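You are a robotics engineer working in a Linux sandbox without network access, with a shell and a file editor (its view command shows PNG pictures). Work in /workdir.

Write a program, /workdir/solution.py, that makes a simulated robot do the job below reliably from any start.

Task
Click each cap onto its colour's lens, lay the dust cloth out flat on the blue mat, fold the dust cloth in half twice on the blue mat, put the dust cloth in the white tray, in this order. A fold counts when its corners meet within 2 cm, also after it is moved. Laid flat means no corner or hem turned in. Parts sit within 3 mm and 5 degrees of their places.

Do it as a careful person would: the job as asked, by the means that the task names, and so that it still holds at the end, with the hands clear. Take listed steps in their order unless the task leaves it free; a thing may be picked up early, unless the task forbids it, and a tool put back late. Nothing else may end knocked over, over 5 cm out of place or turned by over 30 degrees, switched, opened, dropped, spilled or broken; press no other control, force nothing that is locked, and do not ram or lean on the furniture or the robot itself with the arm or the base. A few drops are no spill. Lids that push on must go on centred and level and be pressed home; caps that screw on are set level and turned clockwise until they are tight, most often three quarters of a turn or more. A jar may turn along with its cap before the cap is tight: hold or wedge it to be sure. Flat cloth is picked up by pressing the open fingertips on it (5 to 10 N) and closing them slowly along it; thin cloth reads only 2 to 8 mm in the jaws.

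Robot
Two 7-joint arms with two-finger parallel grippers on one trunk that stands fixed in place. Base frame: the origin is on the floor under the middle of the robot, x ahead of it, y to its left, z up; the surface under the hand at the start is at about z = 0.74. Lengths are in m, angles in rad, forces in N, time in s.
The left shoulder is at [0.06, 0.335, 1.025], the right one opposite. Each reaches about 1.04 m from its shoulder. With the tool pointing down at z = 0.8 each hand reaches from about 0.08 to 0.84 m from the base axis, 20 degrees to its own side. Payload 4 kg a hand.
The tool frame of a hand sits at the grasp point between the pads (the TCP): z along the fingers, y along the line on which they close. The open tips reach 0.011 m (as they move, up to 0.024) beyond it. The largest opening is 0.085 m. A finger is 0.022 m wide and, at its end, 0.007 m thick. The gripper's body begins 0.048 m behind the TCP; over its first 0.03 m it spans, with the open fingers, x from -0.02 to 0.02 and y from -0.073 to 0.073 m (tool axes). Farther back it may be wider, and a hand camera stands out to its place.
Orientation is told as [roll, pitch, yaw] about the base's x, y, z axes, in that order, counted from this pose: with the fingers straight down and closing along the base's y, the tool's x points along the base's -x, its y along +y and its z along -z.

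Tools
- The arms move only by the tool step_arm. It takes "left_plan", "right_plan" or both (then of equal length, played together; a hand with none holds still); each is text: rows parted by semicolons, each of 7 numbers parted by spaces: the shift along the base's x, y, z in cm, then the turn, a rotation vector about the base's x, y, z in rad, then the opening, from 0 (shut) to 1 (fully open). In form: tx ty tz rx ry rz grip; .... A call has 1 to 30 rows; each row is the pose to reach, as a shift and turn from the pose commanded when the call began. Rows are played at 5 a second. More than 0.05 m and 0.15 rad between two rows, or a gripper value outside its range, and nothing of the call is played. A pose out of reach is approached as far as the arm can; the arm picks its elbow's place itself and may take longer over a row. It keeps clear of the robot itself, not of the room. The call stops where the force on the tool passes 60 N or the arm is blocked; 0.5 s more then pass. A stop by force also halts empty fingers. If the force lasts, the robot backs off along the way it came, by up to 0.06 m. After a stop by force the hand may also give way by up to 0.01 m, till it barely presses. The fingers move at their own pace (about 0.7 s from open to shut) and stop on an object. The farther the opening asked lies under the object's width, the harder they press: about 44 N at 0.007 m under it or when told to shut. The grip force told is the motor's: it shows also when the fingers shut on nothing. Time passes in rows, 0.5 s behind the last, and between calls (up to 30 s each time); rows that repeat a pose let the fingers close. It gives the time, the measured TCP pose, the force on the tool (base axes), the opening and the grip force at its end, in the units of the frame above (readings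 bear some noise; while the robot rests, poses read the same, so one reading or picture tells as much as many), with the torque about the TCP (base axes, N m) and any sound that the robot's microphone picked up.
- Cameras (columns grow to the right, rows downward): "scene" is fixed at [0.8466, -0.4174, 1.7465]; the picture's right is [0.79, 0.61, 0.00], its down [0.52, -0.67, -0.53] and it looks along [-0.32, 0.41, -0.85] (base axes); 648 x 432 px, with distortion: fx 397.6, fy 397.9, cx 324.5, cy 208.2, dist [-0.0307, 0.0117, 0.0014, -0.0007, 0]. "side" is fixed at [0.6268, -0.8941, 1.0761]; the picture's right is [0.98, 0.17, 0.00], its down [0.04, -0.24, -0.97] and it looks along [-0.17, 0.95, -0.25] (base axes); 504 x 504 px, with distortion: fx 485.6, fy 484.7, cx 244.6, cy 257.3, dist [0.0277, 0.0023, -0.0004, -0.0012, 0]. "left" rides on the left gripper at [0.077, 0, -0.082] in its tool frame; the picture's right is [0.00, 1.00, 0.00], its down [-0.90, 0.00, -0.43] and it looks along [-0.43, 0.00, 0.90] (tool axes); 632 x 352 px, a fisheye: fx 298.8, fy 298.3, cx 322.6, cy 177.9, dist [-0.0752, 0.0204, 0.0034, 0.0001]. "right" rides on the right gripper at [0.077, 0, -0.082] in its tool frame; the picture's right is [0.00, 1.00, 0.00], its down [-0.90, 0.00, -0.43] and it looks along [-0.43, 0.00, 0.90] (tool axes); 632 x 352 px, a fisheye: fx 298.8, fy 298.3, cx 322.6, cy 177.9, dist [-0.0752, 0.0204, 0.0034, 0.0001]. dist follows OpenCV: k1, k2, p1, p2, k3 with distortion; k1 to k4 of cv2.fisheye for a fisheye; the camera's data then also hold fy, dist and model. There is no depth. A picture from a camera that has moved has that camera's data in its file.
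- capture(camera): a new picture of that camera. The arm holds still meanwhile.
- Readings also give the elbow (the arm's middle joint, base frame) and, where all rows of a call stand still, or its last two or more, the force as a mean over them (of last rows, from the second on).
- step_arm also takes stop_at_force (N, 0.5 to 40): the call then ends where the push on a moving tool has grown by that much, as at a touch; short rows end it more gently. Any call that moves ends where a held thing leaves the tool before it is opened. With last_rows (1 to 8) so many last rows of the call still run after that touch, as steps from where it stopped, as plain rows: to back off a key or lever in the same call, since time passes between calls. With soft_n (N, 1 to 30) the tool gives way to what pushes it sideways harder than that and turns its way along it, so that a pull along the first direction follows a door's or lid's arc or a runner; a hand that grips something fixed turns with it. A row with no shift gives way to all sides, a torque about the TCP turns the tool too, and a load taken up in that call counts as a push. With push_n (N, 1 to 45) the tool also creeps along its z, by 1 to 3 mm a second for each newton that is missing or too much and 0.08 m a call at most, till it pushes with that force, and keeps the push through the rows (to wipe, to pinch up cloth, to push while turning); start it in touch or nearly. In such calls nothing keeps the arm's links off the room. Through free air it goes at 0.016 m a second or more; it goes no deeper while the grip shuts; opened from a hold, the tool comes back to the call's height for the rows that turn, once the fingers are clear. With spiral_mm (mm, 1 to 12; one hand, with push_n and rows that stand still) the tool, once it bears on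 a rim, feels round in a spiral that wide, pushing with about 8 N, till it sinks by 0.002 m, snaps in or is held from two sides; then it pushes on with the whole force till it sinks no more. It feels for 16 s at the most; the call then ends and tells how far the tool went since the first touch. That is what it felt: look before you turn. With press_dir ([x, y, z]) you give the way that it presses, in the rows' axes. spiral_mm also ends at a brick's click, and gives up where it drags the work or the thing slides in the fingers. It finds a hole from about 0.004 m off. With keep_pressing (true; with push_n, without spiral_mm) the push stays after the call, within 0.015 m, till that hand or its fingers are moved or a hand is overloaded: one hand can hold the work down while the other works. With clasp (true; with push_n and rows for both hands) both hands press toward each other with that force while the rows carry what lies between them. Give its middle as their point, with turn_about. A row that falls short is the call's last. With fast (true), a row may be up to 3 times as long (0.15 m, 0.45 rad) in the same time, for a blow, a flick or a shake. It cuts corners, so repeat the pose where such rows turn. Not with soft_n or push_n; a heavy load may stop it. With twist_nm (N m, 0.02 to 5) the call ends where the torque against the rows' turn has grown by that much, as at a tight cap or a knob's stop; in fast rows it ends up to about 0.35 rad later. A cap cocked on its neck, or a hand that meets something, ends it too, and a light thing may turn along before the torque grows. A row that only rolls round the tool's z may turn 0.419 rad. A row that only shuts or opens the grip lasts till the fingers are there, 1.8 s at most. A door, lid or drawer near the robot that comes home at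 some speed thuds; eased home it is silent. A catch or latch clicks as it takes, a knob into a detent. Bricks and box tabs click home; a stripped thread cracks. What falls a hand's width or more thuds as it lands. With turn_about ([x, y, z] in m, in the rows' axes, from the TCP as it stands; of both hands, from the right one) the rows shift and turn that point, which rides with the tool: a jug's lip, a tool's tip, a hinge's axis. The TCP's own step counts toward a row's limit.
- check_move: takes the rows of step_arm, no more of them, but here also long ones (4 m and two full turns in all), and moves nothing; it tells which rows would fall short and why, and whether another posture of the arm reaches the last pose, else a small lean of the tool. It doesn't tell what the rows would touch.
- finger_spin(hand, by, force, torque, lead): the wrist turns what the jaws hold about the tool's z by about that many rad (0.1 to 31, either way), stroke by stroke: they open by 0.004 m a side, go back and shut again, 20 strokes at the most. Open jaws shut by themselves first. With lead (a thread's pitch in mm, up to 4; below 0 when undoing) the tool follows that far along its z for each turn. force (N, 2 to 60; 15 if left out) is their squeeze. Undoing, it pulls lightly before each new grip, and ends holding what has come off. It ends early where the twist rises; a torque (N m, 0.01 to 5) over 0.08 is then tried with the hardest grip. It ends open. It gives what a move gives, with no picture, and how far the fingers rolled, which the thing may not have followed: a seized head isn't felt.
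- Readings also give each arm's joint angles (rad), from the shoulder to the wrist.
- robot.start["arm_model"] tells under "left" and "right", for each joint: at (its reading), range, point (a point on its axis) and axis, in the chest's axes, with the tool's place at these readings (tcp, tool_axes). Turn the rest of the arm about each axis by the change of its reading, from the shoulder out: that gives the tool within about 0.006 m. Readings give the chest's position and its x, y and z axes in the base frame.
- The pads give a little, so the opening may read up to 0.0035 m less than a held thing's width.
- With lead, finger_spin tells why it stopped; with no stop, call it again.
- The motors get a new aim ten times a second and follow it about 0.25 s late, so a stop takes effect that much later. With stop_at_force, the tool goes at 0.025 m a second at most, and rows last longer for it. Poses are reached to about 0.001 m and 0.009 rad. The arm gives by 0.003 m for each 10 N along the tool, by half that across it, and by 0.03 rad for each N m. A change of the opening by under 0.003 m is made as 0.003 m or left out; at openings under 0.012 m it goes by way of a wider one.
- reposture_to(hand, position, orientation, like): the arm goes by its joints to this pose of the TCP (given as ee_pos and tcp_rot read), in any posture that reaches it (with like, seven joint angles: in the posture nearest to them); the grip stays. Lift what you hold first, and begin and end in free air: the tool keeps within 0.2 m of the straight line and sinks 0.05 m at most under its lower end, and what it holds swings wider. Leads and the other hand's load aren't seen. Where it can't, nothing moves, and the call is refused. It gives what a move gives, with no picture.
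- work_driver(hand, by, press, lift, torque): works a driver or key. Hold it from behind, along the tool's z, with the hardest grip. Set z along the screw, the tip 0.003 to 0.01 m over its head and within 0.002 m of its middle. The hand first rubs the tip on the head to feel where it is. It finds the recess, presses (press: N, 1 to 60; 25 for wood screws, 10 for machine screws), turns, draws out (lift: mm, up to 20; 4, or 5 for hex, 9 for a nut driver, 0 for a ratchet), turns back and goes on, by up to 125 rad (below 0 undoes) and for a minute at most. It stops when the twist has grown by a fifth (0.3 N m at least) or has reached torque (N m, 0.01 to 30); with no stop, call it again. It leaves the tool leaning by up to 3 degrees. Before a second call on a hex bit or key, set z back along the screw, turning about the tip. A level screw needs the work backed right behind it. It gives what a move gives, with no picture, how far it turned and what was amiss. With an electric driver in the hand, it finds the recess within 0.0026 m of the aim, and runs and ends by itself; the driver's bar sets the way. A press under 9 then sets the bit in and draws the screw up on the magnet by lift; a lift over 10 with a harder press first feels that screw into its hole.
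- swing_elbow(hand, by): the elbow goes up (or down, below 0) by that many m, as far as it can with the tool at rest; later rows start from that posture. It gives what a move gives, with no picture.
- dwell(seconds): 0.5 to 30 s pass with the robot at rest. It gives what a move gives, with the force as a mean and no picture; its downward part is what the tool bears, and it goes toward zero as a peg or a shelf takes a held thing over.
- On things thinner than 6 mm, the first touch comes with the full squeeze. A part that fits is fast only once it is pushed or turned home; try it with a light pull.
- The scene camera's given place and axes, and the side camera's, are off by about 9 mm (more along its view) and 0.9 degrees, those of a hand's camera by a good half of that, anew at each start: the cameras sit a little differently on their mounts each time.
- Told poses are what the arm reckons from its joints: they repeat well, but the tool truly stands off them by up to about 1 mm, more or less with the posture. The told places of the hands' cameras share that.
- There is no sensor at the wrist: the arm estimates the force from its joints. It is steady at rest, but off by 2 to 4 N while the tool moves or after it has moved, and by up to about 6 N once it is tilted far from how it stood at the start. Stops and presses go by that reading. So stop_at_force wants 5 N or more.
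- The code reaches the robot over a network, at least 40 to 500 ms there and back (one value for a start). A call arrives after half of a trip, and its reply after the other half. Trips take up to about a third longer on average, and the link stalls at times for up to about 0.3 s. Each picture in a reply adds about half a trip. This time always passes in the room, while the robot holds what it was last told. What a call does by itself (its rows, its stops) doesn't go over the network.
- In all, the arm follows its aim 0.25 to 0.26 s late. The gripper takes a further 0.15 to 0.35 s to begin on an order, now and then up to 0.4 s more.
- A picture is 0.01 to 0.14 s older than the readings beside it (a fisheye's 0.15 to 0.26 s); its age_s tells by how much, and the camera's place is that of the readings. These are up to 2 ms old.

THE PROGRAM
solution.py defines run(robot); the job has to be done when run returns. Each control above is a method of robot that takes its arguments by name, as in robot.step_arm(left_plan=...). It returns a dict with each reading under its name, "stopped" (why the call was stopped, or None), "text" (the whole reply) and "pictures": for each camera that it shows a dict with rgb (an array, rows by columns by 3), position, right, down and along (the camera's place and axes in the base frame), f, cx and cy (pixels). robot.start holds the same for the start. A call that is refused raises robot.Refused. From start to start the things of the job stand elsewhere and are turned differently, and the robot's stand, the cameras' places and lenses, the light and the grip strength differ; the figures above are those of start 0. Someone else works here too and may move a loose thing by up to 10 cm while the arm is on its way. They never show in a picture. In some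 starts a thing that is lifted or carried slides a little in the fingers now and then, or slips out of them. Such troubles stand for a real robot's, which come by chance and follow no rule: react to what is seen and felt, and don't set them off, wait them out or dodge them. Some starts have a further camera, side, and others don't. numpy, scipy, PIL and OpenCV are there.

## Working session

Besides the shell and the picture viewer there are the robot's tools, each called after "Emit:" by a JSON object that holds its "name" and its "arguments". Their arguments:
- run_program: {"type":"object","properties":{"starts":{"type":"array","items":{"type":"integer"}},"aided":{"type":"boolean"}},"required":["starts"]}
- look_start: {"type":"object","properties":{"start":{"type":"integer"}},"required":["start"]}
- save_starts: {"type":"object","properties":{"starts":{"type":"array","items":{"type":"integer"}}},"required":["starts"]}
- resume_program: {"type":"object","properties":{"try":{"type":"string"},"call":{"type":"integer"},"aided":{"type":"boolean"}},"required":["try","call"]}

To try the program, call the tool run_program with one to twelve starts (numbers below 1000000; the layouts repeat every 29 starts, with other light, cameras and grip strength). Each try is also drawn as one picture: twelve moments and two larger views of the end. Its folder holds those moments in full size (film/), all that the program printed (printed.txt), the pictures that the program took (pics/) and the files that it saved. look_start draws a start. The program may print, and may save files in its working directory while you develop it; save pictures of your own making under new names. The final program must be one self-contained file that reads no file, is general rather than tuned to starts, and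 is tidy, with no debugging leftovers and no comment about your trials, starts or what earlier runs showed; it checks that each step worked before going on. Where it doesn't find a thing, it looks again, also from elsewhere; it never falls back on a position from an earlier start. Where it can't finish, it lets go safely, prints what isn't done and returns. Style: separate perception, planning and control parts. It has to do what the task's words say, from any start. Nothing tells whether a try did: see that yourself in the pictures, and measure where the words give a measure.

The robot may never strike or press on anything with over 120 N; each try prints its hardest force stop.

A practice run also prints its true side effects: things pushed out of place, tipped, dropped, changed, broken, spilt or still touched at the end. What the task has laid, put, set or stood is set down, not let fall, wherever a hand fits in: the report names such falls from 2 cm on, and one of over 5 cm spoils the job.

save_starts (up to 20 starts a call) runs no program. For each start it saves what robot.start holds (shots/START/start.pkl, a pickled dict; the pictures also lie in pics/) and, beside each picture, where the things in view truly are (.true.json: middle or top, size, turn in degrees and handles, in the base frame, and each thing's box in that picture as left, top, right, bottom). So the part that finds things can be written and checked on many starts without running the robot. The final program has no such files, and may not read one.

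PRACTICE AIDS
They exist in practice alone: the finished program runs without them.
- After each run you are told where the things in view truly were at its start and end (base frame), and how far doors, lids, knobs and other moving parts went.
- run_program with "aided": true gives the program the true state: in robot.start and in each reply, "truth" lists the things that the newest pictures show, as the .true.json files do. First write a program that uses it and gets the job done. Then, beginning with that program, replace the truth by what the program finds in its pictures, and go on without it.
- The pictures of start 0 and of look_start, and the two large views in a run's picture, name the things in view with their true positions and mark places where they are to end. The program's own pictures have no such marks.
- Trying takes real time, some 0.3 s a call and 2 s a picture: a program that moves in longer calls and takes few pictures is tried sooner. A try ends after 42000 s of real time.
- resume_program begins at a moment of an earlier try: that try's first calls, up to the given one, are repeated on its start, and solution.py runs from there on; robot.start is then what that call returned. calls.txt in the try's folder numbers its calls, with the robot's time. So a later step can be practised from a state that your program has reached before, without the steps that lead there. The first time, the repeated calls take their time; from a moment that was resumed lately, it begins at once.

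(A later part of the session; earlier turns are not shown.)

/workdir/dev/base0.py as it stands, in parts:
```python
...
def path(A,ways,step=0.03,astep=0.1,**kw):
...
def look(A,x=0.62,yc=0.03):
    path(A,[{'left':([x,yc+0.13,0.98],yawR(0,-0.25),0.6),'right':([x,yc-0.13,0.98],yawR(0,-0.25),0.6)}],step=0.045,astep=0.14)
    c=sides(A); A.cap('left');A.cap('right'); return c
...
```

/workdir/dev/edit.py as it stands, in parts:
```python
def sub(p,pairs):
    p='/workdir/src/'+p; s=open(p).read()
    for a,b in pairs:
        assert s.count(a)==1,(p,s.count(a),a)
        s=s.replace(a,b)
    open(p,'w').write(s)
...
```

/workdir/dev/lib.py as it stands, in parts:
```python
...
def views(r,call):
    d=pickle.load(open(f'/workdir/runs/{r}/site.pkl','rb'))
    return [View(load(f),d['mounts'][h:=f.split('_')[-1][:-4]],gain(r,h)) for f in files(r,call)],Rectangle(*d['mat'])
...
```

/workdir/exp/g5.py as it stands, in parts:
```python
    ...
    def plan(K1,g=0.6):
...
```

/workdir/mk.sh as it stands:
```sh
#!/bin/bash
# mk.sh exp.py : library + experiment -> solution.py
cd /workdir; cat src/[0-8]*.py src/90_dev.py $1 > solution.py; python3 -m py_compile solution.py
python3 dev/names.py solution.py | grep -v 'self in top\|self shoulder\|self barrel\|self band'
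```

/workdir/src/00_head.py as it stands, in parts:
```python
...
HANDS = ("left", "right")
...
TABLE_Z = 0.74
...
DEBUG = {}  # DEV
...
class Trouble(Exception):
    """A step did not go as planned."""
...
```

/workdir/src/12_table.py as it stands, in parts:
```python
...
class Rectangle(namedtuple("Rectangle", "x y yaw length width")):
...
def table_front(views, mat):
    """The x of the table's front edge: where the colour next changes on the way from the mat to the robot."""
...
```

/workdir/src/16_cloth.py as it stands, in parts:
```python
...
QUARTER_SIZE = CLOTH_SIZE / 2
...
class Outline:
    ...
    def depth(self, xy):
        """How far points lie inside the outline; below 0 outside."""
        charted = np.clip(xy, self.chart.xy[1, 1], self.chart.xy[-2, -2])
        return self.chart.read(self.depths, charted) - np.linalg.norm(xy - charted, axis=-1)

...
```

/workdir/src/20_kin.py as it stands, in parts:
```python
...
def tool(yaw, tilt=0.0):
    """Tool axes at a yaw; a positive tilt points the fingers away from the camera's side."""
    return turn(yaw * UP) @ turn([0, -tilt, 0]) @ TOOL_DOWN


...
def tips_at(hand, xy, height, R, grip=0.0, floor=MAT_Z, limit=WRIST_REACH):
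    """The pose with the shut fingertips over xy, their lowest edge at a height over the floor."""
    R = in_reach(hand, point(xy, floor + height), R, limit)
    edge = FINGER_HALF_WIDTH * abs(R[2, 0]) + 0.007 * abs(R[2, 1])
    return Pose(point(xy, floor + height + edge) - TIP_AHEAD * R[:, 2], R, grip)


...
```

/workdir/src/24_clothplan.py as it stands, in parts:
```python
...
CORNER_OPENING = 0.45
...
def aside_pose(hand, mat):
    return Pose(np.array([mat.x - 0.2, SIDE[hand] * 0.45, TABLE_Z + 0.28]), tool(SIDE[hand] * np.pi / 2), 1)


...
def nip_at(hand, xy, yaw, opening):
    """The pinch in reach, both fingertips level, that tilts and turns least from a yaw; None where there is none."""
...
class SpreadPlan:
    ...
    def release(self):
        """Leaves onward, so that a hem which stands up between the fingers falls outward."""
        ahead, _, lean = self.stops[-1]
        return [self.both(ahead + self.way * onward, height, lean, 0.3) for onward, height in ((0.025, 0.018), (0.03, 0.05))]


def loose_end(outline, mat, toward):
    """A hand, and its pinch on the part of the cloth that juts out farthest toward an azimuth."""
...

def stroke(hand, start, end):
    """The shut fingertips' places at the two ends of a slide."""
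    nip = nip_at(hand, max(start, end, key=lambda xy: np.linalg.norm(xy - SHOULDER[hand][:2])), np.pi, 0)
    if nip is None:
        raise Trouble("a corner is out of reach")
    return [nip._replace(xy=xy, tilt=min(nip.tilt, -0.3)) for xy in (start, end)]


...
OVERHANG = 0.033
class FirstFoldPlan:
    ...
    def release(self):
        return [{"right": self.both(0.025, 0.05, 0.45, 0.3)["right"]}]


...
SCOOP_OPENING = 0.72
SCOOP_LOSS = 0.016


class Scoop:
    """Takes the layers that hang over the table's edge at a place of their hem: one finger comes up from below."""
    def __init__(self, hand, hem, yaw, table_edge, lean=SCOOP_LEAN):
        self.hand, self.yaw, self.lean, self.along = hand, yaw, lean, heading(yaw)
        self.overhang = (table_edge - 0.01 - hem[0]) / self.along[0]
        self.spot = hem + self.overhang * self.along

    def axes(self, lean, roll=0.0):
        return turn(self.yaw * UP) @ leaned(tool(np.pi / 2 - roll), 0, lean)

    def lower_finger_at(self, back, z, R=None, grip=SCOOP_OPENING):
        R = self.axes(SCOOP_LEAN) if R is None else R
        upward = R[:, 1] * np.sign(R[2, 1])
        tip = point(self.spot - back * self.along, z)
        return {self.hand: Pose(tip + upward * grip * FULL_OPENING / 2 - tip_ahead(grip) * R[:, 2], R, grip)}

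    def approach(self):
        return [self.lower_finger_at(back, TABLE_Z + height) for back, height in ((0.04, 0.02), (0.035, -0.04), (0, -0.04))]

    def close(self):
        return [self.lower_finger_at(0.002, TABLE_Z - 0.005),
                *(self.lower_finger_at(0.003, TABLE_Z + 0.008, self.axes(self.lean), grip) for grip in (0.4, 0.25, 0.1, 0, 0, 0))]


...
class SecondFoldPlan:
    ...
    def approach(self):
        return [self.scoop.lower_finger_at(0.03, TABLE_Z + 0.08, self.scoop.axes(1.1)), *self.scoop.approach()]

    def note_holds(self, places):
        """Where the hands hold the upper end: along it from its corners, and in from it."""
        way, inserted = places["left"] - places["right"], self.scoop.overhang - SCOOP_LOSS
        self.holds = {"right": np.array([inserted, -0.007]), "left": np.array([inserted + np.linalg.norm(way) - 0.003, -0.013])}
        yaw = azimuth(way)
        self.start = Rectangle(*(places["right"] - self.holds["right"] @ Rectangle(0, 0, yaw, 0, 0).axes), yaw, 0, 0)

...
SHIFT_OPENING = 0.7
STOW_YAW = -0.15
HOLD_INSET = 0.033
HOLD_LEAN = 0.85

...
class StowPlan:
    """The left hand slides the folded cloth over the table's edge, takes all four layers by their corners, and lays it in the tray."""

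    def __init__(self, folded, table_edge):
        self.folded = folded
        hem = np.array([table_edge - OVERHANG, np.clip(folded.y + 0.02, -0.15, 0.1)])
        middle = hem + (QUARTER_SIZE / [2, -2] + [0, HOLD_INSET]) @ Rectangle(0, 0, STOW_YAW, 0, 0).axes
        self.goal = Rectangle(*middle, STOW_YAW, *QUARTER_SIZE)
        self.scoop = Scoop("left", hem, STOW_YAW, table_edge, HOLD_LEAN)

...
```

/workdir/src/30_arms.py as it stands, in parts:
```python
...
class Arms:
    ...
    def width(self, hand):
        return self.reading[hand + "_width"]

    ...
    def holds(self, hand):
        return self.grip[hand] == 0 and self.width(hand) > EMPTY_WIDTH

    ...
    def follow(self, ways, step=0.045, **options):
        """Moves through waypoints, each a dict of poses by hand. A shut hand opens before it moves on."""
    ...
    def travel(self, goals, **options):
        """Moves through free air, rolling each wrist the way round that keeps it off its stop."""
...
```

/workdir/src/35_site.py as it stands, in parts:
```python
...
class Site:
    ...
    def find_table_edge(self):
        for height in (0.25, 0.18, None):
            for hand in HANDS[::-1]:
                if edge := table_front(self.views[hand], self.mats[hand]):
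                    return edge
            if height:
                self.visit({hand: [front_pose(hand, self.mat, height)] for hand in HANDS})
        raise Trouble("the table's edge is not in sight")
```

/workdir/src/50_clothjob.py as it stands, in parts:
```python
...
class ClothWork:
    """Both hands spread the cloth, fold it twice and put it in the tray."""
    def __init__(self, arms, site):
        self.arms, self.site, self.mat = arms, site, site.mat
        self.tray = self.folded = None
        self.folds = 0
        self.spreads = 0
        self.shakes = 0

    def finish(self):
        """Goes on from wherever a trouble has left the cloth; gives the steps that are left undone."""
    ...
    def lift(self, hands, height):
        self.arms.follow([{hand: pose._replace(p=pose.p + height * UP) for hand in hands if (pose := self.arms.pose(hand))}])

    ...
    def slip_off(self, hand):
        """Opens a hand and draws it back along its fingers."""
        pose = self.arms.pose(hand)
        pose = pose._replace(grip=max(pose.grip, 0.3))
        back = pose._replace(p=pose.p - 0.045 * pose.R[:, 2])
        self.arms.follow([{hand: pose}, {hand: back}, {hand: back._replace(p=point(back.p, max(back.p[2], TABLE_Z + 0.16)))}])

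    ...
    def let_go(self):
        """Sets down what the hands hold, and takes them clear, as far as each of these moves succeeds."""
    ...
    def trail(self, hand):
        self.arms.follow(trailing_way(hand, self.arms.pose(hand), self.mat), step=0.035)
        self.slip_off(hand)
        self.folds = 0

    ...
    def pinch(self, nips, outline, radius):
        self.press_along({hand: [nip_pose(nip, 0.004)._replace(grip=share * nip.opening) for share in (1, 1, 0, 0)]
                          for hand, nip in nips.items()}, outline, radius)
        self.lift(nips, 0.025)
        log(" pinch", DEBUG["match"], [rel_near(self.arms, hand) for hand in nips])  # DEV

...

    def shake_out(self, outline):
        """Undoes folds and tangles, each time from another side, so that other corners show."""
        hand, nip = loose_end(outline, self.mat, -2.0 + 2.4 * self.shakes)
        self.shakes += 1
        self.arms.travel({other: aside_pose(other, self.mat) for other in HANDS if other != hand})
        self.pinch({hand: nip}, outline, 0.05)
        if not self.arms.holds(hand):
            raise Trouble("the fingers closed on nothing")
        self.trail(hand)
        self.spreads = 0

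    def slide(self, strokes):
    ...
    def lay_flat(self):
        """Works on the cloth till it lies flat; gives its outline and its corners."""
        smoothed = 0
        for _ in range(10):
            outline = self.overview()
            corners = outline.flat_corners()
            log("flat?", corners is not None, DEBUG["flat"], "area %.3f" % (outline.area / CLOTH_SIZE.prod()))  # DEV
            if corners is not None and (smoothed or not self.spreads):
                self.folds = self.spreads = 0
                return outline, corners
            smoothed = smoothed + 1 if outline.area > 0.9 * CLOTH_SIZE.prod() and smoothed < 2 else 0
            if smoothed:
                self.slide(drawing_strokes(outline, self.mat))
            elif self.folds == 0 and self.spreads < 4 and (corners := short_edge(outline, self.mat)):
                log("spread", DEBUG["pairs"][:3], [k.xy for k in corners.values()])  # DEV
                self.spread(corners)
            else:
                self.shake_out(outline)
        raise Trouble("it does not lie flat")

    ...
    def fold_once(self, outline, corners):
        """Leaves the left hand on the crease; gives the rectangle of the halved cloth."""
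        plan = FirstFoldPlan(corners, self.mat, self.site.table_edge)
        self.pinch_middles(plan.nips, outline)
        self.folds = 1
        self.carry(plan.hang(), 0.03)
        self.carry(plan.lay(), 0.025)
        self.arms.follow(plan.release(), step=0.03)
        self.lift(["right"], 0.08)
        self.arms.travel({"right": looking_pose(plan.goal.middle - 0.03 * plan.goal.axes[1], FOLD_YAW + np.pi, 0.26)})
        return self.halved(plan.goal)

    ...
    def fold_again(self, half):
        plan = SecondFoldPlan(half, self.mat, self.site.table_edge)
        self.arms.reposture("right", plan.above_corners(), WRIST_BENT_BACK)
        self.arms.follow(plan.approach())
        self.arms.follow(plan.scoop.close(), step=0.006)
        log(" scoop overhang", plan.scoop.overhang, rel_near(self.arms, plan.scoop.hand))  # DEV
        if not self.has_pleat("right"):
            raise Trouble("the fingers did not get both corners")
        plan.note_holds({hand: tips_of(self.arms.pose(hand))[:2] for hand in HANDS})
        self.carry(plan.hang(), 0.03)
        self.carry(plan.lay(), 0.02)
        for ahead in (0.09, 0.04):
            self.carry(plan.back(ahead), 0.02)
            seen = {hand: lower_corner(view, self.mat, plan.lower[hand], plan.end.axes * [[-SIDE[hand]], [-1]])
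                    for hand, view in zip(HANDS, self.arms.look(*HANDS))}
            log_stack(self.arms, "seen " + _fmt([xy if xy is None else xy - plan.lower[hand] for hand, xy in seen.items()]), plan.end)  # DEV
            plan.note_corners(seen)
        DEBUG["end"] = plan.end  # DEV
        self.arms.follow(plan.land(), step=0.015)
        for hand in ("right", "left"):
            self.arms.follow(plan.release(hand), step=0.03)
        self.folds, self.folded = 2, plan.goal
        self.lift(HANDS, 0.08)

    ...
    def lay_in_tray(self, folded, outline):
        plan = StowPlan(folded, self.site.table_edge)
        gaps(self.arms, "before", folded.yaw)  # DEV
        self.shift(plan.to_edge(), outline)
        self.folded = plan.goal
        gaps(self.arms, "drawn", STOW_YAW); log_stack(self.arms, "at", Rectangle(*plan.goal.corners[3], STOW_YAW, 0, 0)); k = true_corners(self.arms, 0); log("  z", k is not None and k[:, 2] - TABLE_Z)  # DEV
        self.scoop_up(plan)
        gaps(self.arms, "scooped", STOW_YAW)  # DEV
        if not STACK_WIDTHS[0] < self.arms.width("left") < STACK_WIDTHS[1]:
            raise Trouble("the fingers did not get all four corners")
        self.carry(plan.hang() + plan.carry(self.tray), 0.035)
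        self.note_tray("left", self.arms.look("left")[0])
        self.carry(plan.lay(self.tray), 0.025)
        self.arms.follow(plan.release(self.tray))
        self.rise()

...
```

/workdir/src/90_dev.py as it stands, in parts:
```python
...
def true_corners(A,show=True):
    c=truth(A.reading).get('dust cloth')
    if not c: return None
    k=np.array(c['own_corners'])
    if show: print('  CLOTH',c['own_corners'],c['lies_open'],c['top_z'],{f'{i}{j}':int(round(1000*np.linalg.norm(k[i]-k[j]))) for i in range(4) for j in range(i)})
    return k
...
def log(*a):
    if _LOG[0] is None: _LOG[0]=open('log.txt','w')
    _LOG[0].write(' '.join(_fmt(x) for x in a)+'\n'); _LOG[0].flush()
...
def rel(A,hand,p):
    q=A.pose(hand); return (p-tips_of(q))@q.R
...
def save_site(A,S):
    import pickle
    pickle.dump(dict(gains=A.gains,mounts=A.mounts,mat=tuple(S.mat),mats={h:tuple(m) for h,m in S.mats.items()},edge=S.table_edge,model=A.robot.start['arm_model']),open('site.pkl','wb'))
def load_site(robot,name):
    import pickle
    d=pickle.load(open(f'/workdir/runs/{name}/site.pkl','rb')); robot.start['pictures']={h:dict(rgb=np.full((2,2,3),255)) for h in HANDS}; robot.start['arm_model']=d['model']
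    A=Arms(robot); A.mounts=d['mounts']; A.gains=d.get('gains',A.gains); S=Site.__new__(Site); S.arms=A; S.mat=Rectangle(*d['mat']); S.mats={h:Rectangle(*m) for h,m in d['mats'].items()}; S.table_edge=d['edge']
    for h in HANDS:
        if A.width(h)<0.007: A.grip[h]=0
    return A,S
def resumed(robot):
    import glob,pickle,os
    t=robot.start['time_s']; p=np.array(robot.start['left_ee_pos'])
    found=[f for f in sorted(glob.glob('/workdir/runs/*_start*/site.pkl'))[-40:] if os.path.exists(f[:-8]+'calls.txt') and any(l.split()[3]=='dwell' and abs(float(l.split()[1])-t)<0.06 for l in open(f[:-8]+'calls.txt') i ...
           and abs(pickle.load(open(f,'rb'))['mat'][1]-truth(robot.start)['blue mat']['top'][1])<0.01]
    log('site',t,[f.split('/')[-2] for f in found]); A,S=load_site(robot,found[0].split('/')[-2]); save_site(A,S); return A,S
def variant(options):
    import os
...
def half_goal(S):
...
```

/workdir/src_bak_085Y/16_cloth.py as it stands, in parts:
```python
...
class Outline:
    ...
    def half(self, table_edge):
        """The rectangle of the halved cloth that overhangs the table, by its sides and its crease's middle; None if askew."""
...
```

Emit:
{"name": "run_program", "arguments": {"starts": [1010,41,137,89,219,1005,200,95], "aided": true}}

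```text
start 1010: the program ran to its end; ended at 19 s after 16 calls; force stops 0; side effects: none; picture: runs/172_start1010/film.png
truly, at the start (base frame, m): purple lens cap middle [0.737, -0.281, 0.746], turned 178.0 degrees; red lens cap middle [0.675, -0.32, 0.746], turned 43.0 degrees; yellow lens cap middle [0.489, -0.391, 0.746], turned 9.0 degrees; green lens cap middle [0.75, -0.342, 0.746], turned 60.0 degrees; blue lens cap middle [0.565, -0.327, 0.746], turned 80.0 degrees; dust cloth middle [0.715, 0.074, 0.751], its own corners [[0.553, -0.098, 0.743], [0.712, -0.061, 0.743], [0.885, 0.237, 0.761], [0.74, 0.2, 0.743]], 39% lying open; blue mat top [0.675, 0.09, 0.742], turned -90.0 degrees; white tray top [0.649, 0.489, 0.744], turned -89.0 degrees; chamber cover middle [0.58, -0.47, 0.757], turned -90.0 degrees
truly, at the end (base frame, m): purple lens cap middle [0.737, -0.281, 0.746], turned 178.0 degrees; red lens cap middle [0.675, -0.32, 0.746], turned 43.0 degrees; yellow lens cap middle [0.489, -0.391, 0.746], turned 9.0 degrees; green lens cap middle [0.75, -0.342, 0.746], turned 60.0 degrees; blue lens cap middle [0.565, -0.327, 0.746], turned 80.0 degrees; dust cloth middle [0.715, 0.074, 0.751], its own corners [[0.553, -0.098, 0.743], [0.712, -0.061, 0.743], [0.885, 0.237, 0.761], [0.74, 0.2, 0.743]], 39% lying open; blue mat top [0.675, 0.09, 0.742], turned -90.0 degrees; white tray top [0.649, 0.489, 0.744], turned -89.0 degrees; white tray middle [0.649, 0.489, 0.755], turned -89.0 degrees; chamber cover middle [0.58, -0.47, 0.757], turned -90.0 degrees; scrap tray middle [0.72, -0.47, 0.751], turned -90.0 degrees; microscope leaflet middle [0.901, -0.39, 0.873], turned 90.0 degrees

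start 41: the program ran to its end; ended at 21 s after 16 calls; force stops 0; side effects: none; picture: runs/172_start41/film.png
truly, at the start (base frame, m): purple lens cap middle [0.64, -0.492, 0.746], turned 77.0 degrees; red lens cap middle [0.678, -0.404, 0.746], turned 83.0 degrees; yellow lens cap middle [0.484, -0.451, 0.746], turned 12.0 degrees; green lens cap middle [0.744, -0.415, 0.746], turned -23.0 degrees; blue lens cap middle [0.585, -0.412, 0.746], turned -113.0 degrees; dust cloth middle [0.727, -0.045, 0.751], its own corners [[0.62, -0.258, 0.743], [0.764, -0.175, 0.743], [0.842, 0.159, 0.762], [0.714, 0.082, 0.743]], 39% lying open; blue mat top [0.675, -0.01, 0.742], turned -90.0 degrees; white tray top [0.64, 0.403, 0.744], turned -91.0 degrees; chamber cover middle [0.58, -0.57, 0.757], turned -90.0 degrees; scrap tray middle [0.72, -0.57, 0.751], turned -90.0 degrees; microscope leaflet middle [0.901, -0.49, 0.873], turned 90.0 degrees
truly, at the end (base frame, m): purple lens cap middle [0.64, -0.492, 0.746], turned 77.0 degrees; red lens cap middle [0.678, -0.404, 0.746], turned 83.0 degrees; yellow lens cap middle [0.484, -0.451, 0.746], turned 12.0 degrees; green lens cap middle [0.744, -0.415, 0.746], turned -23.0 degrees; blue lens cap middle [0.585, -0.412, 0.746], turned -113.0 degrees; dust cloth middle [0.727, -0.045, 0.751], its own corners [[0.62, -0.258, 0.743], [0.764, -0.175, 0.743], [0.842, 0.159, 0.762], [0.714, 0.082, 0.743]], 39% lying open; blue mat top [0.675, -0.01, 0.742], turned -90.0 degrees; white tray top [0.64, 0.403, 0.744], turned -91.0 degrees; white tray middle [0.64, 0.403, 0.755], turned -91.0 degrees; chamber cover middle [0.58, -0.57, 0.757], turned -90.0 degrees; scrap tray middle [0.72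, -0.57, 0.751], turned -90.0 degrees; microscope leaflet middle [0.901, -0.49, 0.873], turned 90.0 degrees

start 137: the program ran to its end; ended at 18 s after 16 calls; force stops 0; side effects: none; picture: runs/172_start137/film.png
truly, at the start (base frame, m): purple lens cap middle [0.69, -0.371, 0.746], turned 178.0 degrees; red lens cap middle [0.614, -0.418, 0.746], turned 17.0 degrees; yellow lens cap middle [0.455, -0.388, 0.746], turned -31.0 degrees; green lens cap middle [0.677, -0.439, 0.746], turned -78.0 degrees; blue lens cap middle [0.513, -0.452, 0.746], turned -177.0 degrees; dust cloth middle [0.7, -0.01, 0.751], its own corners [[0.552, -0.195, 0.743], [0.706, -0.146, 0.743], [0.856, 0.166, 0.761], [0.714, 0.117, 0.743]], 39% lying open; blue mat top [0.675, -0.01, 0.742], turned -90.0 degrees; white tray top [0.629, 0.379, 0.744], turned -88.0 degrees; chamber cover middle [0.58, -0.57, 0.757], turned -90.0 degrees
truly, at the end (base frame, m): purple lens cap middle [0.69, -0.371, 0.746], turned 178.0 degrees; red lens cap middle [0.614, -0.418, 0.746], turned 17.0 degrees; yellow lens cap middle [0.455, -0.388, 0.746], turned -31.0 degrees; green lens cap middle [0.677, -0.439, 0.746], turned -78.0 degrees; blue lens cap middle [0.513, -0.452, 0.746], turned -177.0 degrees; dust cloth middle [0.7, -0.01, 0.751], its own corners [[0.552, -0.195, 0.743], [0.706, -0.146, 0.743], [0.856, 0.166, 0.761], [0.714, 0.117, 0.743]], 39% lying open; blue mat top [0.675, -0.01, 0.742], turned -90.0 degrees; white tray top [0.629, 0.379, 0.744], turned -88.0 degrees; white tray middle [0.629, 0.379, 0.755], turned -88.0 degrees; chamber cover middle [0.58, -0.57, 0.757], turned -90.0 degrees; scrap tray middle [0.72, -0.57, 0.751], turned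 -90.0 degrees; microscope leaflet middle [0.901, -0.49, 0.873], turned 90.0 degrees

start 89: the program ran to its end; ended at 24 s after 16 calls; force stops 0; side effects: none; picture: runs/172_start89/film.png
truly, at the start (base frame, m): purple lens cap middle [0.605, -0.489, 0.746], turned 126.0 degrees; red lens cap middle [0.674, -0.447, 0.746], turned -110.0 degrees; yellow lens cap middle [0.461, -0.474, 0.746], turned 21.0 degrees; green lens cap middle [0.743, -0.454, 0.746], turned -83.0 degrees; blue lens cap middle [0.536, -0.446, 0.746], turned -97.0 degrees; dust cloth middle [0.643, -0.078, 0.751], its own corners [[0.497, -0.265, 0.743], [0.652, -0.212, 0.743], [0.798, 0.099, 0.763], [0.656, 0.049, 0.743]], 39% lying open; blue mat top [0.675, -0.06, 0.742], turned -90.0 degrees; white tray top [0.658, 0.339, 0.744], turned -93.0 degrees; chamber cover middle [0.58, -0.62, 0.757], turned -90.0 degrees
truly, at the end (base frame, m): purple lens cap middle [0.605, -0.489, 0.746], turned 126.0 degrees; red lens cap middle [0.674, -0.447, 0.746], turned -110.0 degrees; yellow lens cap middle [0.461, -0.474, 0.746], turned 21.0 degrees; green lens cap middle [0.743, -0.454, 0.746], turned -83.0 degrees; blue lens cap middle [0.536, -0.446, 0.746], turned -97.0 degrees; dust cloth middle [0.643, -0.078, 0.751], its own corners [[0.497, -0.265, 0.743], [0.652, -0.212, 0.743], [0.798, 0.099, 0.763], [0.656, 0.049, 0.743]], 39% lying open; blue mat top [0.675, -0.06, 0.742], turned -90.0 degrees; white tray top [0.658, 0.339, 0.744], turned -93.0 degrees; white tray middle [0.658, 0.339, 0.755], turned -93.0 degrees; chamber cover middle [0.58, -0.62, 0.757], turned -90.0 degrees; scrap tray middle [0.72, -0.62, 0.751], turned -90.0 degrees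; microscope leaflet middle [0.901, -0.54, 0.873], turned 90.0 degrees

start 219: the program ran to its end; ended at 20 s after 16 calls; force stops 0; side effects: none; picture: runs/172_start219/film.png
truly, at the start (base frame, m): purple lens cap middle [0.706, -0.499, 0.746], turned -89.0 degrees; red lens cap middle [0.452, -0.415, 0.746], turned -119.0 degrees; yellow lens cap middle [0.492, -0.471, 0.746], turned -95.0 degrees; green lens cap middle [0.705, -0.439, 0.746], turned -173.0 degrees; blue lens cap middle [0.552, -0.482, 0.746], turned 83.0 degrees; dust cloth middle [0.701, -0.036, 0.751], its own corners [[0.581, -0.241, 0.743], [0.729, -0.167, 0.743], [0.83, 0.16, 0.762], [0.697, 0.092, 0.743]], 38% lying open; blue mat top [0.675, -0.06, 0.742], turned -90.0 degrees; white tray top [0.58, 0.315, 0.744], turned -90.0 degrees; chamber cover middle [0.58, -0.62, 0.757], turned -90.0 degrees; white tray middle [0.58, 0.315, 0.755], turned -90.0 degrees
truly, at the end (base frame, m): purple lens cap middle [0.706, -0.499, 0.746], turned -89.0 degrees; red lens cap middle [0.452, -0.415, 0.746], turned -119.0 degrees; yellow lens cap middle [0.492, -0.471, 0.746], turned -95.0 degrees; green lens cap middle [0.705, -0.439, 0.746], turned -173.0 degrees; blue lens cap middle [0.552, -0.482, 0.746], turned 83.0 degrees; dust cloth middle [0.701, -0.036, 0.751], its own corners [[0.581, -0.241, 0.743], [0.729, -0.167, 0.743], [0.83, 0.16, 0.762], [0.697, 0.092, 0.743]], 38% lying open; blue mat top [0.675, -0.06, 0.742], turned -90.0 degrees; white tray top [0.58, 0.315, 0.744], turned -90.0 degrees; white tray middle [0.58, 0.315, 0.755], turned -90.0 degrees; chamber cover middle [0.58, -0.62, 0.757], turned -90.0 degrees; scrap tray middle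 [0.72, -0.62, 0.751], turned -90.0 degrees; microscope leaflet middle [0.901, -0.54, 0.873], turned 90.0 degrees

start 1005: the program ran to its end; ended at 18 s after 16 calls; force stops 0; side effects: none; picture: runs/172_start1005/film.png
truly, at the start (base frame, m): purple lens cap middle [0.697, -0.362, 0.746], turned -93.0 degrees; red lens cap middle [0.475, -0.321, 0.746], turned 180.0 degrees; yellow lens cap middle [0.464, -0.442, 0.746], turned -165.0 degrees; green lens cap middle [0.627, -0.381, 0.746], turned 180.0 degrees; blue lens cap middle [0.546, -0.368, 0.746], turned -74.0 degrees; dust cloth middle [0.65, 0.018, 0.751], its own corners [[0.575, -0.207, 0.743], [0.704, -0.106, 0.743], [0.732, 0.238, 0.761], [0.619, 0.142, 0.743]], 38% lying open; blue mat top [0.675, 0.04, 0.742], turned -90.0 degrees; white tray top [0.661, 0.414, 0.744], turned -90.0 degrees; chamber cover middle [0.58, -0.52, 0.757], turned -90.0 degrees; white tray middle [0.661, 0.414, 0.755], turned -90.0 degrees
truly, at the end (base frame, m): purple lens cap middle [0.697, -0.362, 0.746], turned -93.0 degrees; red lens cap middle [0.475, -0.321, 0.746], turned 180.0 degrees; yellow lens cap middle [0.464, -0.442, 0.746], turned -165.0 degrees; green lens cap middle [0.627, -0.381, 0.746], turned 180.0 degrees; blue lens cap middle [0.546, -0.368, 0.746], turned -74.0 degrees; dust cloth middle [0.65, 0.018, 0.751], its own corners [[0.575, -0.207, 0.743], [0.704, -0.106, 0.743], [0.732, 0.238, 0.761], [0.619, 0.142, 0.743]], 38% lying open; blue mat top [0.675, 0.04, 0.742], turned -90.0 degrees; white tray top [0.661, 0.414, 0.744], turned -90.0 degrees; white tray middle [0.661, 0.414, 0.755], turned -90.0 degrees; chamber cover middle [0.58, -0.52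, 0.757], turned -90.0 degrees; scrap tray middle [0.72, -0.52, 0.751], turned -90.0 degrees; microscope leaflet middle [0.901, -0.44, 0.873], turned 90.0 degrees

start 200: the program ran to its end; ended at 17 s after 16 calls; force stops 0; side effects: none; picture: runs/172_start200/film.png
truly, at the start (base frame, m): purple lens cap middle [0.732, -0.282, 0.746], turned 120.0 degrees; red lens cap middle [0.648, -0.287, 0.746], turned -174.0 degrees; yellow lens cap middle [0.447, -0.266, 0.746], turned -52.0 degrees; green lens cap middle [0.497, -0.421, 0.746], turned 167.0 degrees; blue lens cap middle [0.566, -0.297, 0.746], turned -166.0 degrees; dust cloth middle [0.639, 0.078, 0.751], its own corners [[0.485, -0.102, 0.743], [0.642, -0.056, 0.743], [0.8, 0.25, 0.761], [0.658, 0.205, 0.743]], 39% lying open; blue mat top [0.675, 0.09, 0.742], turned -90.0 degrees; white tray top [0.68, 0.485, 0.744], turned -87.0 degrees; chamber cover middle [0.58, -0.47, 0.757], turned -90.0 degrees; scrap tray middle [0.72, -0.47, 0.751], turned -90.0 degrees; microscope leaflet middle [0.901, -0.39, 0.873], turned 90.0 degrees; white tray middle [0.68, 0.485, 0.755], turned -87.0 degrees
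truly, at the end (base frame, m): purple lens cap middle [0.732, -0.282, 0.746], turned 120.0 degrees; red lens cap middle [0.648, -0.287, 0.746], turned -174.0 degrees; yellow lens cap middle [0.447, -0.266, 0.746], turned -52.0 degrees; green lens cap middle [0.497, -0.421, 0.746], turned 167.0 degrees; blue lens cap middle [0.566, -0.297, 0.746], turned -166.0 degrees; dust cloth middle [0.639, 0.078, 0.751], its own corners [[0.485, -0.102, 0.743], [0.642, -0.056, 0.743], [0.8, 0.25, 0.761], [0.658, 0.205, 0.743]], 39% lying open; blue mat top [0.675, 0.09, 0.742], turned -90.0 degrees; white tray top [0.68, 0.485, 0.744], turned -87.0 degrees; white tray middle [0.68, 0.485, 0.755], turned -87.0 degrees; chamber cover middle [0.58, -0.47, 0.757], turned -90.0 degrees; scrap tray middle [0.72, -0.47, 0.751], turned -90.0 degrees; microscope leaflet middle [0.901, -0.39, 0.873], turned 90.0 degrees

start 95: the program ran to its end; ended at 22 s after 16 calls; force stops 0; side effects: none; picture: runs/172_start95/film.png
truly, at the start (base frame, m): purple lens cap middle [0.692, -0.31, 0.746], turned 9.0 degrees; red lens cap middle [0.477, -0.403, 0.746], turned -41.0 degrees; yellow lens cap middle [0.51, -0.294, 0.746], turned -5.0 degrees; green lens cap middle [0.762, -0.327, 0.746], turned 72.0 degrees; blue lens cap middle [0.573, -0.312, 0.746], turned -97.0 degrees; dust cloth middle [0.673, 0.112, 0.751], its own corners [[0.528, -0.075, 0.743], [0.683, -0.023, 0.743], [0.826, 0.291, 0.76], [0.685, 0.24, 0.743]], 39% lying open; blue mat top [0.675, 0.09, 0.742], turned -90.0 degrees; white tray top [0.592, 0.49, 0.744], turned -88.0 degrees
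truly, at the end (base frame, m): purple lens cap middle [0.692, -0.31, 0.746], turned 9.0 degrees; red lens cap middle [0.477, -0.403, 0.746], turned -41.0 degrees; yellow lens cap middle [0.51, -0.294, 0.746], turned -5.0 degrees; green lens cap middle [0.762, -0.327, 0.746], turned 72.0 degrees; blue lens cap middle [0.573, -0.312, 0.746], turned -97.0 degrees; dust cloth middle [0.673, 0.112, 0.751], its own corners [[0.528, -0.075, 0.743], [0.683, -0.023, 0.743], [0.826, 0.291, 0.76], [0.685, 0.24, 0.743]], 39% lying open; blue mat top [0.675, 0.09, 0.742], turned -90.0 degrees; white tray top [0.592, 0.49, 0.744], turned -88.0 degrees; white tray middle [0.592, 0.49, 0.755], turned -88.0 degrees; chamber cover middle [0.58, -0.47, 0.757], turned -90.0 degrees; scrap tray middle [0.72, -0.47, 0.751], turned -90.0 degrees; microscope leaflet middle [0.901, -0.39, 0.873], turned 90.0 degrees
```

```bash
cd /workdir; grep edge runs/172_start*/log.txt
```

```text
runs/172_start1005/log.txt:edge (0.4304 0.4300) (0.4424 0.4430)
runs/172_start1010/log.txt:edge (0.4332 0.4299) (0.4462 0.4439)
runs/172_start137/log.txt:edge (0.4347 0.4342) (0.4477 0.4472)
runs/172_start200/log.txt:edge (0.4319 0.4333) (0.4439 0.4453)
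runs/172_start219/log.txt:edge (0.4323 0.4308) (0.4453 0.4438)
runs/172_start41/log.txt:edge (0.4338 0.4334) (0.4458 0.4464)
runs/172_start89/log.txt:edge (0.4335 0.4335) (0.4465 0.4465)
runs/172_start95/log.txt:edge (0.4318 0.4303) (0.4448 0.4443)
```

```bash
cd /workdir; cat dev/edit.py; python3 - <<'Q'
import sys; sys.path.insert(0,'dev')
from edit import *
sub('35_site.py',[('''            for hand in HANDS[::-1]:
                if edge := table_front(self.views[hand], self.mats[hand]):
                    return edge
''','''            if seen := [edge for hand in HANDS if (edge := table_front(self.views[hand], self.mats[hand]))]:
                return float(np.mean(seen))
''')])
sub('24_clothplan.py',[('''SCOOP_LOSS = 0.016
''','''SCOOP_LOSS = 0.016
SCOOP_CLEARANCE = 0.008
'''),('(table_edge - 0.01 - hem[0])','(table_edge - SCOOP_CLEARANCE - hem[0])'),
('''STOW_YAW = -0.15
''','''STOW_YAW = -0.15
STOW_OVERHANG = 0.03
'''),
('def __init__(self, folded, table_edge):','def __init__(self, folded, mat, table_edge):'),
('np.array([table_edge - OVERHANG, np.clip(folded.y + 0.02, -0.15, 0.1)])','np.array([table_edge - STOW_OVERHANG, np.clip(0, mat.y - 0.07, mat.y + 0.1)])')])
sub('50_clothjob.py',[('StowPlan(folded, self.site.table_edge)','StowPlan(folded, self.mat, self.site.table_edge)')])
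Q
cat > exp/e3.py <<'Q'
def zs(A,tag):
    A.look('left'); k=true_corners(A,0); log(tag,*k) if k is not None else log(tag,None)
def run(robot):
    try:
        A,S=load_site(robot,'168_start1010'); save_site(A,S); W=ClothWork(A,S)
        sc=Scoop('left',np.array([S.table_edge-0.033,0.052]),STOW_YAW,S.table_edge-variant([0.004,0.006,0.003]),HOLD_LEAN)
        A.travel(sc.lower_finger_at(0.03,TABLE_Z+0.1,sc.axes(0.8))); A.follow(sc.approach()); A.follow(sc.close(),step=0.006)
        log('w',A.width('left')); zs(A,'held')
        W.let_go(); W.folds=2; W.folded=Rectangle(0.49,0,STOW_YAW,*QUARTER_SIZE); DEBUG['end']=W.folded
        log('DONE',W.finish()); zs(A,'end')
    except Exception as e:
        import traceback; log('CRASH',traceback.format_exc()[-600:])
Q
echo 0 > exp/counter; ./mk.sh exp/e3.py
```

```text
def sub(p,pairs):
    p='/workdir/src/'+p; s=open(p).read()
    for a,b in pairs:
        assert s.count(a)==1,(p,s.count(a),a)
        s=s.replace(a,b)
    open(p,'w').write(s)
def swap(p,first,until,new):
    """replace from the text `first` up to (not including) `until`"""
    p='/workdir/src/'+p; s=open(p).read(); assert s.count(first)==1,(s.count(first),first)
    a=s.index(first); b=s.index(until,a+1) if until else len(s); open(p,'w').write(s[:a]+new+s[b:])
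```

Emit:
{"name": "resume_program", "arguments": {"try": "168_start1010", "call": 228, "aided": true}}

```text
start 1010: the program ran to its end; ended at 511 s after 40 calls; force stops 0; side effects: none; picture: runs/173_start1010/film.png
truly, at the start (base frame, m): purple lens cap middle [0.737, -0.281, 0.746], turned 178.0 degrees; red lens cap middle [0.675, -0.32, 0.746], turned 43.0 degrees; yellow lens cap middle [0.489, -0.391, 0.746], turned 9.0 degrees; green lens cap middle [0.75, -0.342, 0.746], turned 60.0 degrees; blue lens cap middle [0.565, -0.327, 0.746], turned 80.0 degrees; dust cloth middle [0.715, 0.074, 0.751], its own corners [[0.553, -0.098, 0.743], [0.712, -0.061, 0.743], [0.885, 0.237, 0.761], [0.74, 0.2, 0.743]], 39% lying open; blue mat top [0.675, 0.09, 0.742], turned -90.0 degrees; white tray top [0.649, 0.489, 0.744], turned -89.0 degrees; chamber cover middle [0.58, -0.47, 0.757], turned -90.0 degrees
truly, at the end (base frame, m): purple lens cap middle [0.503, -0.22, 0.776], turned 165.0 degrees; red lens cap middle [0.555, -0.22, 0.782], turned 40.0 degrees; yellow lens cap middle [0.611, -0.22, 0.791], turned -8.0 degrees; green lens cap middle [0.67, -0.22, 0.778], turned 105.0 degrees; blue lens cap middle [0.733, -0.22, 0.786], turned 120.0 degrees; dust cloth middle [0.638, 0.489, 0.75], its own corners [[0.541, 0.553, 0.748], [0.541, 0.555, 0.766], [0.545, 0.55, 0.768], [0.574, 0.551, 0.745]], 27% lying open; blue mat top [0.675, 0.09, 0.742], turned -90.0 degrees; white tray top [0.649, 0.489, 0.744], turned -89.0 degrees; chamber cover middle [0.58, -0.47, 0.757], turned -90.0 degrees; white tray middle [0.649, 0.489, 0.755], turned -89.0 degrees; scrap tray middle [0.72, -0.47, 0.751], turned -90.0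 degrees
```

```bash
cd /workdir; cut -c1-220 runs/173_start1010/log.txt
```

```text
VARIANT 0 0.0040
  STEP t=428.5  (left joints [1.803, 0.654, 0.946, 2.447, -0.445, -0.272, 1.072]) l [0.3947, 0.0523, 0.8746] F[-0.8, -0.6, 1.0] w0.0623
w 0.0056
held [401 77 744] [392 85 768] [394 79 770] [409 72 739]
straighten 443.8000 [-0.981, 0.559, -1.138, 1.529, 0.51, 1.388, 1.374]
straighten 451.5000 [-0.986, 0.557, -1.14, 1.531, 0.506, 1.384, 1.381]
 CLOTH overview t455 [420 81 696] [406 85 701] 10:15 20:17 21:6 30:5 31:18 32:18 open 0.23 top 0.767
  released [-81 70] [-96 71] [-96 65] [-79 66]
tray left [649 490 22 265 215] 1.0000 None
folded [467 0.2 -68 196 149] area 0.744 True ([-3.1 -0.3] [-54 -3.2 -0.1 2.9 3.8] 412)
   stow [-13.9 4.3] [-15.0 -1.7] [1.9 -4.0] max 18 w85.3
in tray 0.4575
   before [-14.2 3.0] [-14.8 -3.0] [2.3 -3.9] max 18 w85.3
   drawn [-12.0 -0.8] [-12.1 -6.9] [2.9 -5.6] max 18 w60.8
  at [13.6 4.8] [1.6 4.0] [1.5 -2.1] [16.5 -0.8]
  z [-19.0 -12.0 -9.0 -19.0]
 scoop overhang 0.0222 (l c3 w5.9 [-27 2.2 10.9])
   scooped [-17.1 -0.6] [-14.5 -4.2] [13.9 -5.0] max 42 w5.9
tray left [650 490 18.6 265 215] 0.7917 None
tray left [649 489 22 265 215] 1.0000 None
folded [640 487 62 199 147] area 0.997 True ([0.0 -1.6] [-4.4 -1.5 0.0 2.9 4.5] 500)
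   stow [0.0 2.0] [3.9 -3.1] [33 -2.7] max 39 w85.3
in tray -0.0222
DONE ()
end [541 553 748] [541 555 766] [545 550 768] [574 551 745]
```

```bash
cd /workdir; cat > exp/e3.py <<'Q'
def zs(A,tag):
    A.look('left'); k=true_corners(A,0); log(tag,*k) if k is not None else log(tag,None)
def run(robot):
    try:
        A,S=load_site(robot,'168_start1010'); save_site(A,S); W=ClothWork(A,S)
        edge,arc=variant([(0.4315,0),(0.4315,1),(0.429,0),(0.429,1)])
        sc=Scoop('left',np.array([S.table_edge-0.033,0.052]),STOW_YAW,edge,HOLD_LEAN)
        A.travel(sc.lower_finger_at(0.03,TABLE_Z+0.1,sc.axes(0.8))); A.follow(sc.approach())
        c=sc.close()
        if arc: c=[sc.lower_finger_at(0,TABLE_Z-0.03),sc.lower_finger_at(0.006,TABLE_Z-0.016),sc.lower_finger_at(0.007,TABLE_Z-0.006),sc.lower_finger_at(0.003,TABLE_Z)]+c[1:]
        A.follow(c[:1+3*arc],step=0.006); zs(A,'risen'); A.follow(c[1+3*arc:],step=0.006)
        log('w',A.width('left'),[rel(A,'left',k) for k in true_corners(A,0)]); zs(A,'held'); log([rel(A,'left',k) for k in true_corners(A,0)])
    except Exception as e:
        import traceback; log('CRASH',traceback.format_exc()[-600:])
Q
echo 0 > exp/counter; ./mk.sh exp/e3.py
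```

```text
(no output)
```

Emit:
{"name": "resume_program", "arguments": {"try": "168_start1010", "call": 228, "aided": true}}

```text
start 1010: the program ran to its end; ended at 440 s after 8 calls; force stops 0; side effects: lc cloth is still touched; picture: runs/174_start1010/film.png
truly, at the start (base frame, m): purple lens cap middle [0.737, -0.281, 0.746], turned 178.0 degrees; red lens cap middle [0.675, -0.32, 0.746], turned 43.0 degrees; yellow lens cap middle [0.489, -0.391, 0.746], turned 9.0 degrees; green lens cap middle [0.75, -0.342, 0.746], turned 60.0 degrees; blue lens cap middle [0.565, -0.327, 0.746], turned 80.0 degrees; dust cloth middle [0.715, 0.074, 0.751], its own corners [[0.553, -0.098, 0.743], [0.712, -0.061, 0.743], [0.885, 0.237, 0.761], [0.74, 0.2, 0.743]], 39% lying open; blue mat top [0.675, 0.09, 0.742], turned -90.0 degrees; white tray top [0.649, 0.489, 0.744], turned -89.0 degrees; chamber cover middle [0.58, -0.47, 0.757], turned -90.0 degrees
truly, at the end (base frame, m): purple lens cap middle [0.503, -0.22, 0.776], turned 165.0 degrees; red lens cap middle [0.555, -0.22, 0.782], turned 40.0 degrees; yellow lens cap middle [0.611, -0.22, 0.791], turned -8.0 degrees; green lens cap middle [0.67, -0.22, 0.778], turned 105.0 degrees; blue lens cap middle [0.733, -0.22, 0.786], turned 120.0 degrees; dust cloth middle [0.475, 0.005, 0.747], its own corners [[0.394, 0.074, 0.762], [0.396, 0.083, 0.776], [0.398, 0.078, 0.777], [0.415, 0.075, 0.752]], 25% lying open; blue mat top [0.675, 0.09, 0.742], turned -90.0 degrees; white tray top [0.649, 0.489, 0.744], turned -89.0 degrees; chamber cover middle [0.58, -0.47, 0.757], turned -90.0 degrees; scrap tray middle [0.72, -0.47, 0.751], turned -90.0 degrees
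```

Emit:
{"name": "resume_program", "arguments": {"try": "168_start1010", "call": 228, "aided": true}}

```text
start 1010: the program ran to its end; ended at 441 s after 8 calls; force stops 0; side effects: lc cloth is still touched; picture: runs/175_start1010/film.png
truly, at the start (base frame, m): purple lens cap middle [0.737, -0.281, 0.746], turned 178.0 degrees; red lens cap middle [0.675, -0.32, 0.746], turned 43.0 degrees; yellow lens cap middle [0.489, -0.391, 0.746], turned 9.0 degrees; green lens cap middle [0.75, -0.342, 0.746], turned 60.0 degrees; blue lens cap middle [0.565, -0.327, 0.746], turned 80.0 degrees; dust cloth middle [0.715, 0.074, 0.751], its own corners [[0.553, -0.098, 0.743], [0.712, -0.061, 0.743], [0.885, 0.237, 0.761], [0.74, 0.2, 0.743]], 39% lying open; blue mat top [0.675, 0.09, 0.742], turned -90.0 degrees; white tray top [0.649, 0.489, 0.744], turned -89.0 degrees; chamber cover middle [0.58, -0.47, 0.757], turned -90.0 degrees
truly, at the end (base frame, m): purple lens cap middle [0.503, -0.22, 0.776], turned 165.0 degrees; red lens cap middle [0.555, -0.22, 0.782], turned 40.0 degrees; yellow lens cap middle [0.611, -0.22, 0.791], turned -8.0 degrees; green lens cap middle [0.67, -0.22, 0.778], turned 105.0 degrees; blue lens cap middle [0.733, -0.22, 0.786], turned 120.0 degrees; dust cloth middle [0.473, 0.005, 0.747], its own corners [[0.394, 0.072, 0.768], [0.394, 0.082, 0.774], [0.396, 0.077, 0.776], [0.401, 0.067, 0.762]], 25% lying open; blue mat top [0.675, 0.09, 0.742], turned -90.0 degrees; white tray top [0.649, 0.489, 0.744], turned -89.0 degrees; chamber cover middle [0.58, -0.47, 0.757], turned -90.0 degrees; scrap tray middle [0.72, -0.47, 0.751], turned -90.0 degrees
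```

```bash
cd /workdir; grep -hv STEP runs/17[45]_start1010/log.txt | cut -c1-220
```

```text
VARIANT 0 (0.4315 0)
risen [404 80 743] [398 86 757] [399 81 759] [409 75 739]
w 0.0081 ([-21 9.7 -31] [-30 -1.2 -40] [-26 -3.8 -39] [-25 3.6 -9.2])
held [394 74 762] [396 83 776] [398 78 777] [415 75 752]
([-21 9.8 -31] [-30 -1.1 -40] [-26 -3.6 -39] [-25 3.8 -9.3])
VARIANT 1 (0.4315 1)
risen [404 80 748] [400 86 763] [401 81 765] [409 75 744]
w 0.0065 ([-20.0 5.4 -35] [-30 1.8 -40] [-25 -1.5 -39] [-16.1 4.8 -25])
held [394 72 768] [394 82 774] [396 77 776] [401 67 762]
([-19.9 5.4 -35] [-30 1.8 -40] [-25 -1.5 -39] [-16.0 4.8 -25])
```

```bash
cd /workdir; grep -l "left the fingers" runs/1[56]*_start*/{log,printed}.txt | tr '\n' ' '; echo; cat runs/16[2-8]_start*/printed.txt | grep -v '^Done' | sed 's/^\(red\|blue\|green\|yellow\|purple\)/X/' | sort | uniq -c | sort -rn | head -20; python3 - <<'Q'
import sys; sys.path.insert(0,'dev')
from edit import *
sub('24_clothplan.py',[('''        return [self.lower_finger_at(0.002, TABLE_Z - 0.005),
''','''        """Rises a little outward, as the drooping hem swings up."""
        return [self.lower_finger_at(0, TABLE_Z - 0.025), self.lower_finger_at(0.004, TABLE_Z - 0.005),
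'''),
('''def stroke(hand, start, end):''','''def unfolding(half, mat):
    """The right hand's pinch on the upper half, and the way that turns it over and draws the cloth in from the table's edge."""
    nip = nip_at("right", half.middle - 0.06 * half.axes[0], half.yaw - np.pi / 2, CORNER_OPENING)
    stops = [(half.middle + 0.02 * half.axes[0], 0.12), (half.middle + 0.15 * half.axes[0], 0.13),
             ([mat.x + 0.12, half.y + 0.04], 0.04), ([mat.x + 0.175, half.y + 0.03], 0.012)]
    return nip, [{"right": tips_at("right", xy, height, tool(nip.yaw))} for xy, height in stops]


def stroke(hand, start, end):''')])
sub('50_clothjob.py',[('self.tray = self.folded = None','self.tray = self.half = self.folded = None'),
('''    def shake_out(self, outline):
        """Undoes folds and tangles, each time from another side, so that other corners show."""
        hand, nip = loose_end(outline, self.mat, -2.0 + 2.4 * self.shakes)
        self.shakes += 1
        self.arms.travel({other: aside_pose(other, self.mat) for other in HANDS if other != hand})
        self.pinch({hand: nip}, outline, 0.05)
        if not self.arms.holds(hand):
            raise Trouble("the fingers closed on nothing")
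        self.trail(hand)
        self.spreads = 0
''','''    def pick_up(self, hand, nip, outline):
        self.arms.travel({other: aside_pose(other, self.mat) for other in HANDS if other != hand})
        self.pinch({hand: nip}, outline, 0.05)
        if not self.arms.holds(hand):
            raise Trouble("the fingers closed on nothing")

    def unfold(self, outline):
        nip, way = unfolding(self.half, self.mat)
        self.half = None
        if outline.depth(nip.xy) > 0.01:
            self.pick_up("right", nip, outline)
            self.arms.follow(way, step=0.03)
            self.slip_off("right")
            self.folds = 0

    def shake_out(self, outline):
        """Undoes folds and tangles, each time from another side, so that other corners show."""
        hand, nip = loose_end(outline, self.mat, -2.0 + 2.4 * self.shakes)
        self.shakes += 1
        self.pick_up(hand, nip, outline)
        self.trail(hand)
        self.spreads = 0
'''),
('''            elif self.folds == 0 and self.spreads < 4''','''            elif self.half:
                self.unfold(outline)
            elif self.folds == 0 and self.spreads < 4'''),
('''        self.arms.follow(plan.release(), step=0.03)
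        self.lift(["right"], 0.08)
''','''        self.half = plan.goal
        self.arms.follow(plan.release(), step=0.03)
        self.lift(["right"], 0.08)
'''),
('''        plan.note_holds(''','''        self.half = None
        plan.note_holds('''),
])
Q
cat > exp/e4.py <<'Q'
CLOTH_TRIES=2
def run(robot):
    try:
        A,S=resumed(robot); W=ClothWork(A,S); W.folds=1; W.half=half_goal(S); W.let_go()
        log('DONE',W.finish())
    except Exception as e:
        import traceback; log('CRASH',traceback.format_exc()[-600:])
Q
./mk.sh exp/e4.py
```

```text
runs/167_start1006/printed.txt 
     11 X cap: it was not between the fingers
     10 X cap: an arm could not go on
      5 X cap: it is not on its lens
      3 cloth: a corner is not where it was
      3 X cap: it has slid in the fingers
      2 cloth: the hands would meet
      2 cloth: the fingers missed the middle of an edge
      2 X cap: it did not find its seat
      2 Not done: the green cap.
      1 cloth: the first fold is askew
      1 cloth: the fingers did not get all four corners
      1 cloth: the fingers closed on nothing
      1 cloth: no part of the cloth is in reach
      1 cloth: it does not lie flat
      1 X cap: it left the fingers on the way
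      1 Not done: folding the cloth, putting the cloth in the tray.
```

Emit:
{"name": "resume_program", "arguments": {"try": "168_start1010", "call": 195, "aided": true}}

```text
start 1010: the program ran to its end; ended at 611 s after 123 calls; force stops 0; side effects: none; picture: runs/176_start1010/film.png
truly, at the start (base frame, m): purple lens cap middle [0.737, -0.281, 0.746], turned 178.0 degrees; red lens cap middle [0.675, -0.32, 0.746], turned 43.0 degrees; yellow lens cap middle [0.489, -0.391, 0.746], turned 9.0 degrees; green lens cap middle [0.75, -0.342, 0.746], turned 60.0 degrees; blue lens cap middle [0.565, -0.327, 0.746], turned 80.0 degrees; dust cloth middle [0.715, 0.074, 0.751], its own corners [[0.553, -0.098, 0.743], [0.712, -0.061, 0.743], [0.885, 0.237, 0.761], [0.74, 0.2, 0.743]], 39% lying open; blue mat top [0.675, 0.09, 0.742], turned -90.0 degrees; white tray top [0.649, 0.489, 0.744], turned -89.0 degrees; chamber cover middle [0.58, -0.47, 0.757], turned -90.0 degrees
truly, at the end (base frame, m): purple lens cap middle [0.503, -0.22, 0.776], turned 165.0 degrees; red lens cap middle [0.555, -0.22, 0.782], turned 40.0 degrees; yellow lens cap middle [0.611, -0.22, 0.791], turned -8.0 degrees; green lens cap middle [0.67, -0.22, 0.778], turned 105.0 degrees; blue lens cap middle [0.733, -0.22, 0.786], turned 120.0 degrees; dust cloth middle [0.643, 0.487, 0.751], its own corners [[0.539, 0.539, 0.745], [0.54, 0.531, 0.751], [0.537, 0.546, 0.748], [0.543, 0.54, 0.746]], 27% lying open; blue mat top [0.675, 0.09, 0.742], turned -90.0 degrees; white tray top [0.649, 0.489, 0.744], turned -89.0 degrees; chamber cover middle [0.58, -0.47, 0.757], turned -90.0 degrees; white tray middle [0.649, 0.489, 0.755], turned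 -89.0 degrees; scrap tray middle [0.72, -0.47, 0.751], turned -90.0 degrees
```

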